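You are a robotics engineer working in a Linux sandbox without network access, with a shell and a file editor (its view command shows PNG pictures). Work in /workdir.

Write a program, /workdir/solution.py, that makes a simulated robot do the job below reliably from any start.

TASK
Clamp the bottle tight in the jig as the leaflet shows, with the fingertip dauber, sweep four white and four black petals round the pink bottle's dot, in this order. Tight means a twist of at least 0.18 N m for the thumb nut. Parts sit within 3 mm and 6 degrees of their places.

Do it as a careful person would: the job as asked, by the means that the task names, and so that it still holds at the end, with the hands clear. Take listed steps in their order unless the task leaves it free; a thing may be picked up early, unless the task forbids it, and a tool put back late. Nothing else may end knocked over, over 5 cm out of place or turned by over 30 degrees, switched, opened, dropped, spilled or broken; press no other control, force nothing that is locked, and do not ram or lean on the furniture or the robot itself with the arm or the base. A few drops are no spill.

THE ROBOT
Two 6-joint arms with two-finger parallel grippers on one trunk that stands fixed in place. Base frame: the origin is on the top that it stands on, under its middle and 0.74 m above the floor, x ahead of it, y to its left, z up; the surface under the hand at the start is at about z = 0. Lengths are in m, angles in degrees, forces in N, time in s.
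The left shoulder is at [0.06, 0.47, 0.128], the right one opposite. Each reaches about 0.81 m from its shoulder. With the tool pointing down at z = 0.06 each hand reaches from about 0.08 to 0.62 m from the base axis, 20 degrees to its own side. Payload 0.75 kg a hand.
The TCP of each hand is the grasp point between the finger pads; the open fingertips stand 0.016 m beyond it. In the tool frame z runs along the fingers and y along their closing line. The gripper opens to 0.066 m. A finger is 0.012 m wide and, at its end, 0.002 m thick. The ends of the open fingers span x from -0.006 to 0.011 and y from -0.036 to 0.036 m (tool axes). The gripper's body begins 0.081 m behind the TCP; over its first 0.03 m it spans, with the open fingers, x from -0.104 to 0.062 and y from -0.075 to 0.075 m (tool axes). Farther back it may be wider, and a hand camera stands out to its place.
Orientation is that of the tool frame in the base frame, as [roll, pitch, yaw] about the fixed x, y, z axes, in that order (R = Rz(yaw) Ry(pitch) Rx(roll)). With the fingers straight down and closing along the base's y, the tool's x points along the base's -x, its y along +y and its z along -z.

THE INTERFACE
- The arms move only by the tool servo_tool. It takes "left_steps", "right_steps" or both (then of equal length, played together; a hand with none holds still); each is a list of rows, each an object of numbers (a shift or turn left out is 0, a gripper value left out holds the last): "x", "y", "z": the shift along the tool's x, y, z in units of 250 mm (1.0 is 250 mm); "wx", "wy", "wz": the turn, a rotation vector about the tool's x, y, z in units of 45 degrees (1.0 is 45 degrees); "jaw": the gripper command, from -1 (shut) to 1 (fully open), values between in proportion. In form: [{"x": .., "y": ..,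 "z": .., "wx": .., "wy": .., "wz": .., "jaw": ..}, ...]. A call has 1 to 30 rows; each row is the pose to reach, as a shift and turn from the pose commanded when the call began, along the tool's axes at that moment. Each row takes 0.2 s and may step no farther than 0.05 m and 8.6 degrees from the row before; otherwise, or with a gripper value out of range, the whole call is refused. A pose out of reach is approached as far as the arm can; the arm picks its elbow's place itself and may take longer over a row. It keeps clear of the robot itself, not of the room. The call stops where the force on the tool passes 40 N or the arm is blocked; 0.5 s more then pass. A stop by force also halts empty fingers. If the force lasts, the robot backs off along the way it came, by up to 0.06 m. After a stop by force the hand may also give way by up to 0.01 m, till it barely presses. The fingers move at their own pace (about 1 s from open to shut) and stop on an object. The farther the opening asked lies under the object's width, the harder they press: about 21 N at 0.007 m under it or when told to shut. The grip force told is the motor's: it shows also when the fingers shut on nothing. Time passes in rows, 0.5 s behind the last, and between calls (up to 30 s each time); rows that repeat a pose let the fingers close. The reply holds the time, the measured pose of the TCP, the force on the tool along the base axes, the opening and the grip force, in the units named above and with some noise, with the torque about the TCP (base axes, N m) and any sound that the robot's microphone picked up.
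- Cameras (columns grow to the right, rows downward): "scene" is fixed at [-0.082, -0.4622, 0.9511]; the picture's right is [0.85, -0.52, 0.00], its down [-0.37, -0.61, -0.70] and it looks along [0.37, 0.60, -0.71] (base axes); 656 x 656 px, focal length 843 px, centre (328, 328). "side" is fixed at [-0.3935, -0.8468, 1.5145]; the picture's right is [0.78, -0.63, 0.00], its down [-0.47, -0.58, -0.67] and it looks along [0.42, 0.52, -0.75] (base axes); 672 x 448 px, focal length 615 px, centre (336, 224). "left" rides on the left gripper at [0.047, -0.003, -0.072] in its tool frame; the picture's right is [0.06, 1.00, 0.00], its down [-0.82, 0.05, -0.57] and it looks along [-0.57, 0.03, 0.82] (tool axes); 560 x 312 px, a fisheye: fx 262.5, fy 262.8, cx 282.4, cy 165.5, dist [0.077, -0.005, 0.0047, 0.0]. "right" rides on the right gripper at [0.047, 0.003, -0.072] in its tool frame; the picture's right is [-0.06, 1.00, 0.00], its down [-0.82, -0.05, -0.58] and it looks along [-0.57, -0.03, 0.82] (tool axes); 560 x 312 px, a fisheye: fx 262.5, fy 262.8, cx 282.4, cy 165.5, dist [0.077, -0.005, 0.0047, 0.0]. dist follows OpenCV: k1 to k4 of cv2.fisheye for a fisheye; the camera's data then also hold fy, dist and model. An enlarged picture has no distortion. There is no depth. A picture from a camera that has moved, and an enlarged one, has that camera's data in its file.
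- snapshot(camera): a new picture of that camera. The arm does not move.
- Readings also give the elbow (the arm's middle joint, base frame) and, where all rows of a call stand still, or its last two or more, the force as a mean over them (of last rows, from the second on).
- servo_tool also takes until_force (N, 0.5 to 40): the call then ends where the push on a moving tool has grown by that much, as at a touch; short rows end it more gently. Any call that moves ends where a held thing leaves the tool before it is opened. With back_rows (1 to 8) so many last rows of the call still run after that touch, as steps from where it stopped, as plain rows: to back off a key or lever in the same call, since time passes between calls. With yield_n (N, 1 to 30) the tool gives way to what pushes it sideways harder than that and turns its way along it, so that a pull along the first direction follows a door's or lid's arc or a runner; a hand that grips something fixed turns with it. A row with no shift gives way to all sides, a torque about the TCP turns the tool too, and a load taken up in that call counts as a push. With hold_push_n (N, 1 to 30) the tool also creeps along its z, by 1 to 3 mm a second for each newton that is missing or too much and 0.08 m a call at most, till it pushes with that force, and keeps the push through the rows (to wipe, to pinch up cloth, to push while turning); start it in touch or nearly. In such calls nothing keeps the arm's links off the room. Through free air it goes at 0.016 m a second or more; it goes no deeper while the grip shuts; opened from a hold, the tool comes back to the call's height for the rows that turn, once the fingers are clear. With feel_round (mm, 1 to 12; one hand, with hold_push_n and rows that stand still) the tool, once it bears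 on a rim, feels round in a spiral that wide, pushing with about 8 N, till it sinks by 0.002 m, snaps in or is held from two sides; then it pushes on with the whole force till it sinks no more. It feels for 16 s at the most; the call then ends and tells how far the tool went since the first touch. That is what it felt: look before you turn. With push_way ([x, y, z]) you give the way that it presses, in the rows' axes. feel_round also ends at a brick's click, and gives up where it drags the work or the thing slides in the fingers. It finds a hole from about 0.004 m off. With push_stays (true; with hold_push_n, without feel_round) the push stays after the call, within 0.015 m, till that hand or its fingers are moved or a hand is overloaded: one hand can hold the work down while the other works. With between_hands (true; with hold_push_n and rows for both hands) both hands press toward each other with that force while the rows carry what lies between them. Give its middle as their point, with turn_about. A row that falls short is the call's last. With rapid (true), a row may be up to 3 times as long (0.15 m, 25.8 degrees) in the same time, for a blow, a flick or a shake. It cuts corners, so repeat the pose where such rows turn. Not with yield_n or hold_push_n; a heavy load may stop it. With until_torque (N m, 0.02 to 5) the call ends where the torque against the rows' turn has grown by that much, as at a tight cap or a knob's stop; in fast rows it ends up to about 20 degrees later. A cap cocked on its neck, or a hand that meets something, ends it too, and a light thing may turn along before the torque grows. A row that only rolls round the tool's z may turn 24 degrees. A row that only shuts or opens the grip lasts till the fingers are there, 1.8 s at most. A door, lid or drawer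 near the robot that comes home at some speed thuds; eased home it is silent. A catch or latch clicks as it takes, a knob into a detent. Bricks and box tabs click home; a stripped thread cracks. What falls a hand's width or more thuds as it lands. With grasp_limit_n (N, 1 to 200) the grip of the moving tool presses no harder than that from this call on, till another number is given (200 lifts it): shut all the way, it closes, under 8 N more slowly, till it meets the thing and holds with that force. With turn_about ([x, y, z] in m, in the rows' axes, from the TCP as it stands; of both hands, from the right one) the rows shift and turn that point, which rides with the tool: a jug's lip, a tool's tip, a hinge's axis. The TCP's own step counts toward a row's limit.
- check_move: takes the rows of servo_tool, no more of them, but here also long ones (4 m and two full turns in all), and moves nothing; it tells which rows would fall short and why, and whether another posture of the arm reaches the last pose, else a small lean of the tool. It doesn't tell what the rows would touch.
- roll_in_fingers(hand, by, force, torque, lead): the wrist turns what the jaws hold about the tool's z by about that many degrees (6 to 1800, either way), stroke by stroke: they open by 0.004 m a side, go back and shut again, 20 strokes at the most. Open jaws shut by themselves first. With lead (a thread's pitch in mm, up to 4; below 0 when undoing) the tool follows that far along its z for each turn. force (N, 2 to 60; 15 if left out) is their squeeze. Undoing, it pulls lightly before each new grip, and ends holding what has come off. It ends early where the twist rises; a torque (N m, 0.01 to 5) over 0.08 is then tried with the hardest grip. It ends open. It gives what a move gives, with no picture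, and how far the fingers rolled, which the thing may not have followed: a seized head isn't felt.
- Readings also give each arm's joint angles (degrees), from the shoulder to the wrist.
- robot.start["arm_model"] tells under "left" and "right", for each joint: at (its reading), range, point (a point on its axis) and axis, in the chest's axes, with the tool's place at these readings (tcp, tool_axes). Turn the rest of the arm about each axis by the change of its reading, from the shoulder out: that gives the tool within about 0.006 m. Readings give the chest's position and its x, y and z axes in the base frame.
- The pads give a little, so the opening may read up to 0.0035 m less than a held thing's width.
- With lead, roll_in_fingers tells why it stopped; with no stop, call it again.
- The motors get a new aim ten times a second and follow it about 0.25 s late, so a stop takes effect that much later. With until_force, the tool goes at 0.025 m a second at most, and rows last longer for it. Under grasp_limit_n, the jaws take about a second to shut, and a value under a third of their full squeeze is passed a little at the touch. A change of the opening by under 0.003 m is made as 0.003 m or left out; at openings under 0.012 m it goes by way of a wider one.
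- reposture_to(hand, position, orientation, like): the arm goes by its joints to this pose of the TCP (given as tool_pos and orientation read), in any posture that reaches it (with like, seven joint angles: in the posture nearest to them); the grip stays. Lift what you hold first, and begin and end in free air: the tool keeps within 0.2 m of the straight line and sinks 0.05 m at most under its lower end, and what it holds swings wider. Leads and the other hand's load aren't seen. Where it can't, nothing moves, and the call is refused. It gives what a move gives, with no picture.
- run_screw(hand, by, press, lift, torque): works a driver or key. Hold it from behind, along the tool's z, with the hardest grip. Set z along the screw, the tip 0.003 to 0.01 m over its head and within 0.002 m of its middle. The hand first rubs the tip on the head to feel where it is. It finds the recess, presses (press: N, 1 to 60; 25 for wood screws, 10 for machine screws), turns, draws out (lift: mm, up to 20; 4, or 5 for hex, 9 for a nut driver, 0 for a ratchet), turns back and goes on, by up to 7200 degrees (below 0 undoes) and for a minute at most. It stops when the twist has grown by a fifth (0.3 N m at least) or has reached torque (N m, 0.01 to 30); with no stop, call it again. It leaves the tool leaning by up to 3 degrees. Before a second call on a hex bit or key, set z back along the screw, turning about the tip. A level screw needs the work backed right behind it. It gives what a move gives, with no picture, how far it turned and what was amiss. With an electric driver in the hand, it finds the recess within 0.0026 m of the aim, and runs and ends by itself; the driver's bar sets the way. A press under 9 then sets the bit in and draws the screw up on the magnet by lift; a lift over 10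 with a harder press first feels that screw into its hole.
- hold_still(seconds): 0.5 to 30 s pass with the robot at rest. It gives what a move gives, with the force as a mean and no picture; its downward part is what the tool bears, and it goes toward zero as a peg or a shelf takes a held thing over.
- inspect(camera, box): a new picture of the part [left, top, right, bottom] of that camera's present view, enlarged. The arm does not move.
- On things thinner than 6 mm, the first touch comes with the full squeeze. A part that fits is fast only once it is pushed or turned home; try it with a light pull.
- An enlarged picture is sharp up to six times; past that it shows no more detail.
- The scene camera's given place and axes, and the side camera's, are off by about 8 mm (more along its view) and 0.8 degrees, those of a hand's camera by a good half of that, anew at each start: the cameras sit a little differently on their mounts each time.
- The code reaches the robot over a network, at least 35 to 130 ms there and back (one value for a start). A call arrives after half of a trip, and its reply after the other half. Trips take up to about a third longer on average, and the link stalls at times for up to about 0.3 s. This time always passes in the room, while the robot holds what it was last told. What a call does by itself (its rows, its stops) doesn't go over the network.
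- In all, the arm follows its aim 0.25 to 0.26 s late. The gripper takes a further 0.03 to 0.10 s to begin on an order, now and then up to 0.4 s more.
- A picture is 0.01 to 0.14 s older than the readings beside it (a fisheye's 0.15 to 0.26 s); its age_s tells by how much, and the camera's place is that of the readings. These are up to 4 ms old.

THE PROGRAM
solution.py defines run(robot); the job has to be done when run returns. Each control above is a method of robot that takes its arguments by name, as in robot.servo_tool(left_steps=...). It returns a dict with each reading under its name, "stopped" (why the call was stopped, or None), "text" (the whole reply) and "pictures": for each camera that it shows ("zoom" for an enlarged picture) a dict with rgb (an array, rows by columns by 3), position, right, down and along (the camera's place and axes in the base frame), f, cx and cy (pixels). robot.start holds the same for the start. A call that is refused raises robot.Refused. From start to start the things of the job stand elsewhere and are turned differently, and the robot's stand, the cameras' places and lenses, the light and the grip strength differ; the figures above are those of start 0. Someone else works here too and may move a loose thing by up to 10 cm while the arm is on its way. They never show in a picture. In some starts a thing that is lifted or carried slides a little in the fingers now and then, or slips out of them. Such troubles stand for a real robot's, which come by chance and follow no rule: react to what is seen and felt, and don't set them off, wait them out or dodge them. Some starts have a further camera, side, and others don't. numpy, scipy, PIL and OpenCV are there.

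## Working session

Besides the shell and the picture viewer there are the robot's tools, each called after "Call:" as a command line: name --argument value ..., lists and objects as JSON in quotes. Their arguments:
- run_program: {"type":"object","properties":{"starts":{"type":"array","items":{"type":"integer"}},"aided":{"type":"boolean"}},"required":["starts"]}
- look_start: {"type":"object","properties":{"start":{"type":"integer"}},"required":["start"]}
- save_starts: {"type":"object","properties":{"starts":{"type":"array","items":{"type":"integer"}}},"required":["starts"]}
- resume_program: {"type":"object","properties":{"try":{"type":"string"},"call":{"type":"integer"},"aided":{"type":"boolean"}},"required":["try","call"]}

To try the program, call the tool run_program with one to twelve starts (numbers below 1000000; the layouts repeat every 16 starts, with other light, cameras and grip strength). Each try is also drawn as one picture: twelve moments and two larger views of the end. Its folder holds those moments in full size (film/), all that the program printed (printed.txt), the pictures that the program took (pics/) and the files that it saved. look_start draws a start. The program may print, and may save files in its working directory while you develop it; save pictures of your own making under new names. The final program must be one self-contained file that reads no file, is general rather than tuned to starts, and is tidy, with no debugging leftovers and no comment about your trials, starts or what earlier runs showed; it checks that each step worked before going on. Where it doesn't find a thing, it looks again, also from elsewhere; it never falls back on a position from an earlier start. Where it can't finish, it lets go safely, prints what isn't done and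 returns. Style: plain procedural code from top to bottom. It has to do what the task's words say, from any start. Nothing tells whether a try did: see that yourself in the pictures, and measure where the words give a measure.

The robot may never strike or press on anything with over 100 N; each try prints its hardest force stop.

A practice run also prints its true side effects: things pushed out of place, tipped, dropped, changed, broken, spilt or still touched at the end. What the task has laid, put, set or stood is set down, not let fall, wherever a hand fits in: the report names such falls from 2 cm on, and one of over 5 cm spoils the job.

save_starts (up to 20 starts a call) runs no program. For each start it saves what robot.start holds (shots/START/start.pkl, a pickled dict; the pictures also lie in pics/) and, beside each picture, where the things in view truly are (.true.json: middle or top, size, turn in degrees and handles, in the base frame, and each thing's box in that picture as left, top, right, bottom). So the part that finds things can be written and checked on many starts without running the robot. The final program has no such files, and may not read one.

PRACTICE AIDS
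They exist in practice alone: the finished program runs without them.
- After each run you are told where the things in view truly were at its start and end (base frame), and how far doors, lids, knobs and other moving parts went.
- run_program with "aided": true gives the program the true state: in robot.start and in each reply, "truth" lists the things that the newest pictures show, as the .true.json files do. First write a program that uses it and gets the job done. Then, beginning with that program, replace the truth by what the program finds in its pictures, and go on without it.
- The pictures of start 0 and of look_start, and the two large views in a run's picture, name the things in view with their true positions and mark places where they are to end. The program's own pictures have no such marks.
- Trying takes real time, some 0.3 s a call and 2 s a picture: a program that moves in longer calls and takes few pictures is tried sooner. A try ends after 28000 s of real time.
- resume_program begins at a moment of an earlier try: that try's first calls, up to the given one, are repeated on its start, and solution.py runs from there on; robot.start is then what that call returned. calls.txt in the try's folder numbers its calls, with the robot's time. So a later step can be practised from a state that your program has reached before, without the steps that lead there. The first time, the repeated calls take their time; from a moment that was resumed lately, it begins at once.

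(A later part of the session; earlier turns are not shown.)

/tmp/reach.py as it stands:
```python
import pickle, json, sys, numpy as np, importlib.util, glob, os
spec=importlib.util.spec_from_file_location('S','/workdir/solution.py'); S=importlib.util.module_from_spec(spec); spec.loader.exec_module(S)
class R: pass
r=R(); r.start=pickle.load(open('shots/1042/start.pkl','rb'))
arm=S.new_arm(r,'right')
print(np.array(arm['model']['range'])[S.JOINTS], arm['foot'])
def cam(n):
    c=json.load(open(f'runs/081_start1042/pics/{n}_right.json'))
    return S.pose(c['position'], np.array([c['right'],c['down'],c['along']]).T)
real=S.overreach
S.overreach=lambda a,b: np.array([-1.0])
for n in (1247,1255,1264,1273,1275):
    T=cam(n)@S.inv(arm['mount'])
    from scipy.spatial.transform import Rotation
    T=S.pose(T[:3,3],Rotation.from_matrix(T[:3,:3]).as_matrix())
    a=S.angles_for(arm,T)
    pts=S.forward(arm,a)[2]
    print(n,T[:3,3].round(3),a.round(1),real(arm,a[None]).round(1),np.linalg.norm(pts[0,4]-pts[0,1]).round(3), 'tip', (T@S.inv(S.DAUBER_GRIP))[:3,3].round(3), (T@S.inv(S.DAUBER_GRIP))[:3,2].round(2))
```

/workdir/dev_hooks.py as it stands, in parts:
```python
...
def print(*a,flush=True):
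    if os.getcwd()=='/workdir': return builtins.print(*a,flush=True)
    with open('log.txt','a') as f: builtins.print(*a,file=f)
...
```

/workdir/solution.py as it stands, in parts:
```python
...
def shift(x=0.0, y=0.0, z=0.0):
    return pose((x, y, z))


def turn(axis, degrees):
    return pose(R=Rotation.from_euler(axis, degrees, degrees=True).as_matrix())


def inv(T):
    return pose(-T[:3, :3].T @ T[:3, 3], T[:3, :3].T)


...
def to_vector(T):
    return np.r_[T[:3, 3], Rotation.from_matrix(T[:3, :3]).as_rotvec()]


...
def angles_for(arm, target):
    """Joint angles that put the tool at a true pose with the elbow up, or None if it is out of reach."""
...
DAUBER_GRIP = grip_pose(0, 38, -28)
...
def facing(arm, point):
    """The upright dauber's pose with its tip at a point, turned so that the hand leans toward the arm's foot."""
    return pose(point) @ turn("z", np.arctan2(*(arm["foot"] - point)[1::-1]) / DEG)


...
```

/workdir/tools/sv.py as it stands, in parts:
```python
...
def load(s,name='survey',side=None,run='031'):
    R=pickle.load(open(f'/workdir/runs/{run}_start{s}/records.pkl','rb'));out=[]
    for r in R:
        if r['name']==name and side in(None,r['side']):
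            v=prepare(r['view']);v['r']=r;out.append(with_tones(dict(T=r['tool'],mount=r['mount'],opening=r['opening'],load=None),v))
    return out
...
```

View /tmp/v/ends.png

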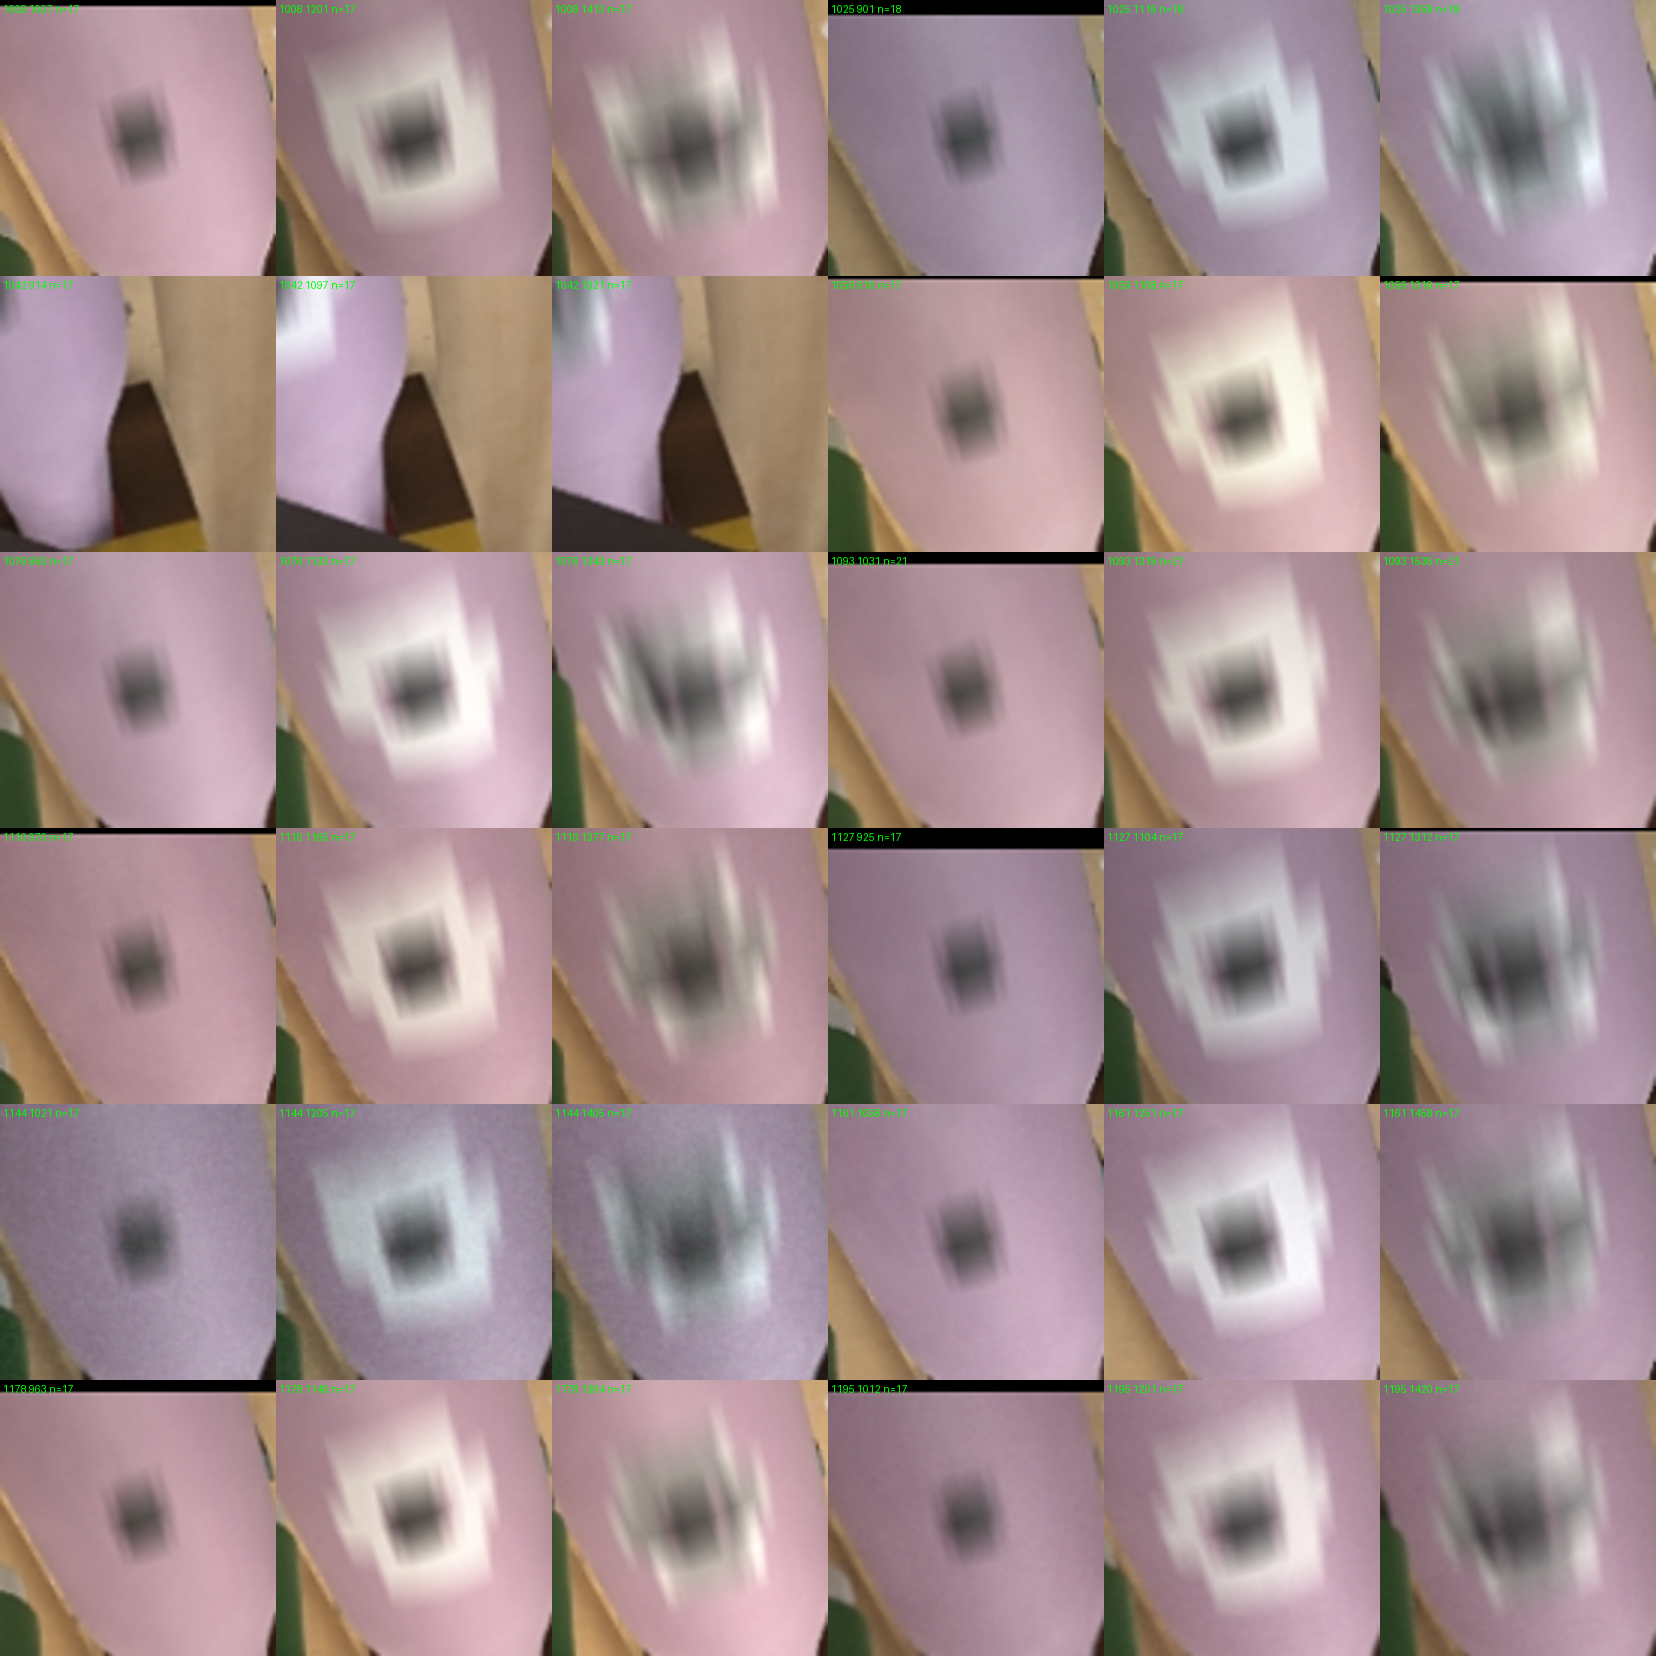

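View /tmp/v/p1025.png

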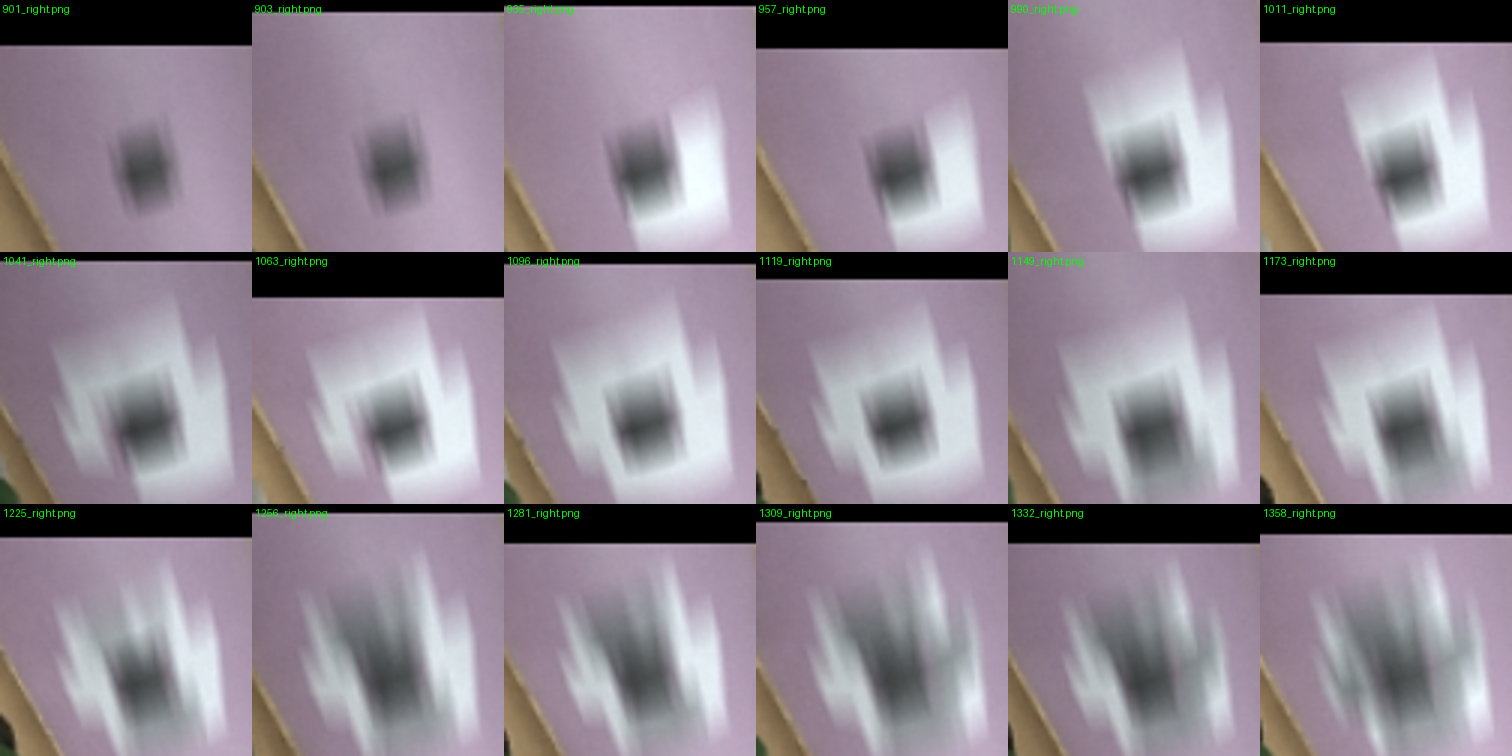

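```bash
cd /workdir && cat > /tmp/reach2.py <<'EOF'
exec(open('/tmp/reach.py').read().split('def cam')[0])
grip=S.inv(S.DAUBER_GRIP)
for name,z,doubt in (('palette',0.016,0.005),('bottle',0.115,0.003)):
  for rad in ((0.37,0.40,0.44,0.48,0.51) if name=='palette' else (0.55,0.58)):
    p=arm['foot']+[rad*np.cos(.55),rad*np.sin(.55),z]
    out=[]
    for lean in (17,9,4,0,-3,-6,-12):
        above=S.facing(arm,p)@S.shift(0.008,0,doubt+0.013)@S.turn('y',lean)
        a=S.angles_for(arm,above@S.inv(grip@S.BALL))
        out.append('%d: %s'%(lean,None if a is None else '%.0f/%.0f'%(a[2],a[4])))
    print(name,rad,'  '.join(out))
EOF
python3 /tmp/reach2.py; grep -h "^load match" runs/07[0-9]_*/log.txt | wc -l; python3 - <<'EOF'
import pickle,glob,numpy as np,sys
sys.path.insert(0,'/workdir')
import importlib.util
spec=importlib.util.spec_from_file_location('S','/workdir/solution.py'); S=importlib.util.module_from_spec(spec); spec.loader.exec_module(S)
for f in sorted(glob.glob('/workdir/runs/0[6-8]*/records.pkl')):
    try: R=pickle.load(open(f,'rb'))
    except Exception as e: continue
    G=[r for r in R if r['name']=='pal']
    if len(G)>3:
        print(f.split('/')[-2],[round(S.to_vector(S.DAUBER_GRIP@r['grip'])[4]/S.DEG,1) for r in G],'offsets',G[0]['errors'][:6].round(1))
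EOF
```

```text
[[-175.  175.]
 [-104.   70.]
 [   2.  178.]
 [-175.  175.]
 [-105.  126.]
 [-175.  175.]] [ 0.06   -0.4702  0.    ]
palette 0.37 17: 148/-1  9: 141/13  4: 137/20  0: 133/26  -3: 130/31  -6: 127/35  -12: 122/43
palette 0.4 17: 142/-0  9: 135/13  4: 131/21  0: 127/27  -3: 124/31  -6: 121/36  -12: 115/44
palette 0.44 17: 134/1  9: 127/15  4: 123/23  0: 119/29  -3: 116/33  -6: 112/38  -12: 106/47
palette 0.48 17: 126/3  9: 119/17  4: 114/25  0: 110/31  -3: 106/36  -6: 103/41  -12: 96/50
palette 0.51 17: 119/5  9: 112/19  4: 107/27  0: 102/34  -3: 99/39  -6: 95/44  -12: 88/53
bottle 0.55 17: 102/26  9: 92/39  4: 86/47  0: 80/54  -3: 76/59  -6: 71/64  -12: 61/75
bottle 0.58 17: 94/28  9: 84/42  4: 77/50  0: 71/58  -3: 66/63  -6: 60/69  -12: 47/81
2565
061_start34 [np.float64(-0.7), np.float64(-0.8), np.float64(-0.8), np.float64(-0.9)] offsets [-0.3 -0.  -0.3  1.3 -1.3 -1.6]
062_start34 [np.float64(4.1), np.float64(4.1), np.float64(3.6), np.float64(3.2)] offsets [-0.3 -0.  -0.4  1.3 -1.3 -1.6]
065_start44 [np.float64(1.3), np.float64(1.1), np.float64(0.3), np.float64(-0.2), np.float64(-0.5), np.float64(-0.9), np.float64(-1.1), np.float64(-1.9)] offsets [-1.1 -0.2 -0.1  3.7 -1.5  5.9]
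065_start45 [np.float64(4.0), np.float64(4.0), np.float64(3.2), np.float64(2.6), np.float64(1.8), np.float64(1.4), np.float64(1.0), np.float64(-1.7)] offsets [ 1.2  0.1 -1.1 -0.8  0.3  1. ]
065_start46 [np.float64(2.9), np.float64(2.9), np.float64(1.9), np.float64(1.8), np.float64(1.8), np.float64(1.1), np.float64(1.0), np.float64(-0.2)] offsets [ 0.7  0.2 -1.6 -3.1  1.8 -3.9]
065_start49 [np.float64(6.2), np.float64(5.6), np.float64(5.1), np.float64(4.9), np.float64(4.6), np.float64(4.5), np.float64(4.2), np.float64(3.7)] offsets [-0.4 -0.2 -0.9 -0.5  2.6 -2.1]
065_start52 [np.float64(-0.9), np.float64(-1.4), np.float64(-2.6), np.float64(-3.0), np.float64(-3.5), np.float64(-4.2), np.float64(-4.3), np.float64(-4.5), np.float64(-6.3)] offsets [-0.6 -0.4 -0.8  4.6  1.9 -2. ]
065_start53 [np.float64(8.3), np.float64(8.4), np.float64(6.0), np.float64(4.9), np.float64(5.8), np.float64(5.4), np.float64(4.7), np.float64(1.5)] offsets [-0.   0.1 -0.7 -1.4  0.6 -1. ]
065_start55 [np.float64(2.8), np.float64(2.5), np.float64(-2.2), np.float64(-3.2), np.float64(-3.5), np.float64(-3.7), np.float64(-4.6), np.float64(-8.4)] offsets [ 0.5  0.4  0.1 -1.3  1.1 -0.2]
065_start56 [np.float64(-0.9), np.float64(-1.9), np.float64(-5.2), np.float64(-5.4), np.float64(-5.8), np.float64(-6.0), np.float64(-6.4), np.float64(-6.7)] offsets [ 0.1  0.1 -0.4  2.1  0.3  0.3]
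065_start57 [np.float64(1.4), np.float64(0.7), np.float64(-0.0), np.float64(-0.4), np.float64(-0.7), np.float64(-0.4), np.float64(-0.9), np.float64(-1.0), np.float64(-1.4)] offsets [ 0.1 -0.2  0.4  0.8 -0.2 -3.7]
065_start58 [np.float64(-0.1), np.float64(-0.8), np.float64(-1.0), np.float64(-1.4), np.float64(-1.5), np.float64(-1.7), np.float64(-2.0), np.float64(-2.0)] offsets [-0.2  0.1 -0.9  2.   0.  -2.3]
065_start59 [np.float64(2.0), np.float64(2.1), np.float64(0.3), np.float64(0.0), np.float64(-0.4), np.float64(-0.7), np.float64(-2.0), np.float64(-2.4)] offsets [-0.6  0.1 -0.9  0.3  0.1 -1.7]
071_start104 [np.float64(1.1), np.float64(0.7), np.float64(0.2), np.float64(-0.3), np.float64(-0.5), np.float64(-0.9), np.float64(-1.8), np.float64(-2.0)] offsets [-0.5  0.1 -1.5  2.1  0.4  0.3]
071_start106 [np.float64(1.4), np.float64(1.4), np.float64(0.5), np.float64(0.0), np.float64(-0.9), np.float64(-1.1), np.float64(-1.1), np.float64(-0.7), np.float64(-2.3), np.float64(-4.4)] offsets [-0.2 -0.2  0.3  2.  -0.  -2.1]
071_start107 [np.float64(-0.4), np.float64(-0.5), np.float64(-1.0), np.float64(-1.1), np.float64(-1.1), np.float64(-1.4), np.float64(-2.3), np.float64(-2.6)] offsets [ 0.2 -0.  -0.5  0.3  0.1 -1.6]
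071_start116 [np.float64(8.7), np.float64(8.1), np.float64(3.6), np.float64(0.0), np.float64(-1.0), np.float64(-1.5), np.float64(-2.3), np.float64(-3.8), np.float64(-6.1)] offsets [-1.8 -0.5 -1.1  4.6  1.9 -2. ]
071_start159 [np.float64(9.9), np.float64(9.0), np.float64(5.9), np.float64(3.8), np.float64(4.2), np.float64(3.9), np.float64(1.6), np.float64(-6.4)] offsets [-0.4 -0.2 -0.3  0.9  1.3  0. ]
071_start161 [np.float64(9.9), np.float64(10.3), np.float64(8.6), np.float64(7.4), np.float64(7.3), np.float64(6.5), np.float64(2.6), np.float64(-4.1)] offsets [-0.1 -0.  -0.6 -0.6  2.7 -1.9]
071_start164 [np.float64(4.9), np.float64(5.2), np.float64(3.2), np.float64(2.8), np.float64(-1.0), np.float64(-1.3), np.float64(-1.5), np.float64(-1.6)] offsets [-1.3 -0.6 -0.7  4.7  1.8 -2. ]
071_start176 [np.float64(-0.3), np.float64(-0.6), np.float64(-1.1), np.float64(-1.2), np.float64(-1.3), np.float64(-1.6), np.float64(-2.3), np.float64(-4.5)] offsets [ 1.5 -0.   0.  -4.8  1.  -2.3]
071_start45 [np.float64(1.3), np.float64(1.2), np.float64(0.6), np.float64(-0.6), np.float64(-1.1), np.float64(-1.6), np.float64(-3.2), np.float64(-4.0)] offsets [ 1.2  0.2 -1.1 -0.8  0.3  1.1]
071_start54 [np.float64(4.0), np.float64(4.0), np.float64(3.7), np.float64(3.3), np.float64(3.5), np.float64(3.4), np.float64(3.0), np.float64(2.6)] offsets [-1.  -0.6  0.3  3.6  0.1 -2.4]
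071_start55 [np.float64(4.0), np.float64(4.0), np.float64(1.6), np.float64(0.9), np.float64(0.9), np.float64(0.7), np.float64(-0.7), np.float64(-0.9)] offsets [ 0.6  0.3 -0.1 -1.3  1.1 -0.1]
071_start60 [np.float64(-0.5), np.float64(-1.1), np.float64(-3.5), np.float64(-3.7), np.float64(-3.9), np.float64(-4.6), np.float64(-4.8), np.float64(-6.5)] offsets [-0.1 -0.4 -0.8  3.6 -1.4  6. ]
074_start106 [np.float64(1.4), np.float64(1.8), np.float64(0.7), np.float64(0.3), np.float64(-1.4), np.float64(-0.7), np.float64(-2.9), np.float64(-5.6)] offsets [-0.3 -0.1 -0.1  2.   0.  -2.2]
074_start107 [np.float64(3.8), np.float64(3.7), np.float64(3.1), np.float64(2.1), np.float64(2.2), np.float64(1.5), np.float64(1.1), np.float64(0.4)] offsets [ 0.2  0.  -0.7  0.3  0.2 -1.7]
074_start116 [np.float64(2.8), np.float64(2.4), np.float64(0.4), np.float64(-0.0), np.float64(-1.0), np.float64(-1.2), np.float64(-1.4), np.float64(-1.7), np.float64(-1.9), np.float64(-2.5)] offsets [-1.8 -0.3 -1.1  4.6  1.8 -2. ]
074_start159 [np.float64(1.7), np.float64(0.2), np.float64(-3.5), np.float64(-4.4), np.float64(-4.8), np.float64(-5.6), np.float64(-6.2), np.float64(-8.2)] offsets [-0.3 -0.2 -0.6  0.9  1.3  0.1]
074_start200 [np.float64(2.4), np.float64(2.2), np.float64(-0.6), np.float64(-1.0), np.float64(-1.3), np.float64(-1.5), np.float64(-2.1), np.float64(-2.9)] offsets [-0.4  0.  -1.7  2.1  0.4  0.3]
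074_start201 [np.float64(-1.0), np.float64(-0.9), np.float64(0.5), np.float64(0.8), np.float64(-0.1), np.float64(0.1), np.float64(-0.7), np.float64(-0.4), np.float64(-0.7), np.float64(-0.5), np.float64(-0.5), np.float64(-0.3), np.float64(-0.6), np.float64(-0.7), np.float64(-1.3), np.float64(-1.3)] offsets [ 0.4 -0.3  0.7  0.8 -0.2 -3.6]
074_start202 [np.float64(9.2), np.float64(9.1), np.float64(7.6), np.float64(6.8), np.float64(7.4), np.float64(7.0), np.float64(6.5), np.float64(1.5)] offsets [-1.  -0.1 -0.1  1.9  0.  -2.2]
074_start203 [np.float64(-2.2), np.float64(-1.9), np.float64(-2.9), np.float64(-3.5), np.float64(-3.5), np.float64(-4.0), np.float64(-4.7), np.float64(-6.5)] offsets [-0.3  0.1 -0.8  0.2  0.2 -1.6]
```

```bash
cd /workdir && cat src/f_look.py | sed -n 1,200p; grep -n "DAUBER\b\|HANDLE\b\|HOLDER\b" src/b_shapes.py
```

```text
# ---------------------------------------------------------------- looking with a hand's camera

def finger_edges(opening):
    """The edges of the two fingers that the hand's camera sees, in the tool's frame."""
    lines = (((8.9, -0.1, 15.5), (-1, -0.1, 15.5), 0.6), ((-1, -0.1, 15.5), (-14, 3.5, -20), 1.5),
             ((8.9, 1.8, 15.5), (15.2, 15.6, -16), 1.5))
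    return [stroke(*[(x, side * (opening / 2 + y), z) for x, y, z in (a, b)], pitch)
            for side in (1, -1) for a, b, pitch in lines]


def snapshot(arm):
    return prepare(arm["robot"].snapshot(camera=arm["side"])["pictures"][arm["side"]])


def enlarged(arm, wide, points, margin=12):
    """An enlarged picture of the part of the hand camera's view that holds these points."""
    pixels = project(wide, carry(inv(hand_pose(arm) @ arm["mount"]), points))
    rows, columns = wide["rgb"].shape[:2]
    low, high = (np.clip(end, 0, [columns, rows]) for end in (pixels.min(0), pixels.max(0)))
    half = np.clip((high - low).max() / 2 + margin, 50, 150)
    middle = np.clip((low + high) / 2, half, [columns - half, rows - half])
    box = [int(value) for value in np.r_[middle - half, middle + half]]
    return prepare(arm["robot"].inspect(camera=arm["side"], box=box)["pictures"]["zoom"])


def own_blockers(arm, tool):
    """What hides the view from the hand itself: the fingers, and what they hold."""
    blockers = [placed(shape([], finger_solids(arm["opening"], 1.0)), tool)]
    if arm["load"]:
        blockers.append(placed(arm["load"]["shape"], tool @ arm["grip"]))
    return blockers


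def find_mount(arm):
    """Finds the camera's place on the hand from how it sees the open and half-open fingers."""
    told = None
    for opening in (FULL_OPENING, 36.0, FULL_OPENING):
        set_opening(arm, opening, 4)
        wide = snapshot(arm)
        fingers = placed(shape(finger_edges(arm["opening"]), []), np.eye(4))
        if told is None:
            told, doubt = inv(arm["read"]) @ wide["told"], np.diag(spread(np.array([4, 4, 6]), 0.35) ** 2)
            A = transfer(told)
            arm["mount"] = inv(search(wide, told, fingers, [], A @ doubt @ A.T, 5000)) @ told
            arm["mount"] = pose(fit([wide], arm["mount"], [fingers], doubt=doubt)[:3, 3], told[:3, :3])
        near = enlarged(arm, wide, carry(hand_pose(arm), fingers["shape"]["edges"][:, :3]), 0)
        arm["mount"] = fit([wide, near], arm["mount"], [fingers], doubt=doubt, reaches=(4, 3, 2, 2))
        doubt = wide["doubt"] + np.diag(spread(0.2, 0.05) ** 2)
    if fingers["match"] < 0.6:
        raise Failed("the %s camera does not make out its fingers" % arm["side"])


def camera_doubt(arm):
    A = transfer(inv(arm["mount"]))
    return A @ pose_doubt(arm) @ A.T


def sight_jig(arm, room, view, wide_search=False):
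    """Finds the tool's true pose from the jig's edges, and adds it to the arm's calibration."""
    jig, tool = room["jig"], hand_pose(arm)
    camera, doubt = tool @ arm["mount"], camera_doubt(arm)
    others = [part for part in room["parts"] if part is not arm["load"]]
    if wide_search:
        A = transfer(inv(jig["pose"]) @ camera)
        seen = search(view, camera, jig, own_blockers(arm, tool) + others, A @ doubt @ A.T, 4000)
        camera = jig["pose"] @ inv(seen) @ camera
    camera = fit([view], camera, [jig], own_blockers(arm, camera @ inv(arm["mount"])) + others, 4 * doubt, (5, 3, 2, 2))
    debug("jig match %.2f of %d" % (jig["match"], jig["count"]), to_vector(inv(tool) @ camera @ inv(arm["mount"])) / spread(1, 1))
    if jig["match"] < 0.75 or jig["count"] < (200 if wide_search else 60):
        return False
    A = transfer(arm["mount"])
    weight = np.linalg.cholesky(np.linalg.inv(A @ view["doubt"] @ A.T + np.diag(spread(0.5, 0.25) ** 2))).T
    arm["sightings"].append((arm["angles"], arm["read"], camera @ inv(arm["mount"]), weight))
    calibrate(arm)
    correct(arm, camera @ inv(arm["mount"]))
    return True


def sight_load(arm, room, view):
    """Finds how the held part sits between the fingers, in which it may have slid and swivelled."""
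    blockers = own_blockers(arm, np.eye(4))[:1] + [placed(thing["shape"], inv(hand_pose(arm)) @ thing["pose"])
                                                   for thing in obstacles(arm, room)]
    doubts = [(0, (2.5, 0.7, 2.5), (1.5, 5, 1.5)), (0, (6, 1.5, 6), (10, 20, 4))]
    doubts += [(swivel, (10, 1.5, 10), (10, 45, 4)) for swivel in (0, 110, -110)]
    guesses = [placed(arm["load"]["shape"], TIPS @ turn("y", swivel) @ inv(TIPS) @ arm["grip"], mm, degrees,
                      inv(arm["grip"]) @ TIPS) for swivel, mm, degrees in doubts]
    load = locate(view, arm["mount"], guesses[:2], blockers)
    if load["match"] < 0.6 or np.linalg.norm(to_vector(inv(arm["grip"]) @ load["pose"])[3:]) > 25 * DEG:
        load = locate(view, arm["mount"], guesses[1:], blockers)
    debug("load match %.2f of %d" % (load["match"], load["count"]), gap(TIPS, load["pose"] @ inv(arm["grip"]) @ TIPS), arm["load"]["kind"]["name"], "tinge %.2f" % load["tinge"])
    keep("load", view, arm["mount"], [load], blockers)
    if load["match"] < 0.6 or arm["opening"] < EMPTY:
        raise Failed("the %s has slipped in the fingers" % arm["load"]["kind"]["name"])
    arm["grip"] = load["pose"]


def sight_part(arm, room, part, view, mm=6.0, degrees=5.0, tilt=0.7, rise=3.0, askew=False):
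    """Whether a part is found near where it was last seen: tilted as it was or, with askew, perhaps not."""
    tool = hand_pose(arm)
    blockers = own_blockers(arm, tool) + obstacles(arm, room, part)
    tilt, room_axes = 4.0 if has_fallen(part) else tilt, pose(R=part["pose"][:3, :3].T)
    guesses = [placed(part["shape"], part["pose"], (mm, mm, rise), (tilt, tilt, degrees), room_axes),
               placed(part["shape"], part["pose"], 8, 7)]
    seen = locate(view, tool @ arm["mount"], guesses[:1 + askew], blockers)
    debug(part["kind"]["name"], "match %.2f of %d" % (seen["match"], seen["count"]), gap(part["pose"], seen["pose"]), part["kind"]["name"], "tinge %.2f" % seen["tinge"])
    keep("part", view, tool @ arm["mount"], [seen], blockers)
    if seen["match"] > 0.65:
        part["pose"] = seen["pose"]
    return seen["match"] > 0.65


def aimed(arm, point, distance, yaw, lean):
    """A tool pose that shows a point at this distance, in the part of the picture that the fingers leave free."""
    R = (turn("z", yaw) @ turn("y", lean) @ DOWN)[:3, :3]
    sight = arm["mount"][:3, :3] @ [0, -np.sin(16 * DEG), np.cos(16 * DEG)]
    return pose(np.asarray(point) - R @ (arm["mount"][:3, 3] + distance * sight), R)
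209:HANDLE = kind("dauber", handle_shape(), (ANY, (-9, -0.22), (-0.08, 9)), height=4)
210:DAUBER = kind("dauber", dauber_shape(), HANDLE["colour"], height=4)
211:HOLDER = kind("dauber's block", holder_shape(), WOOD)
```

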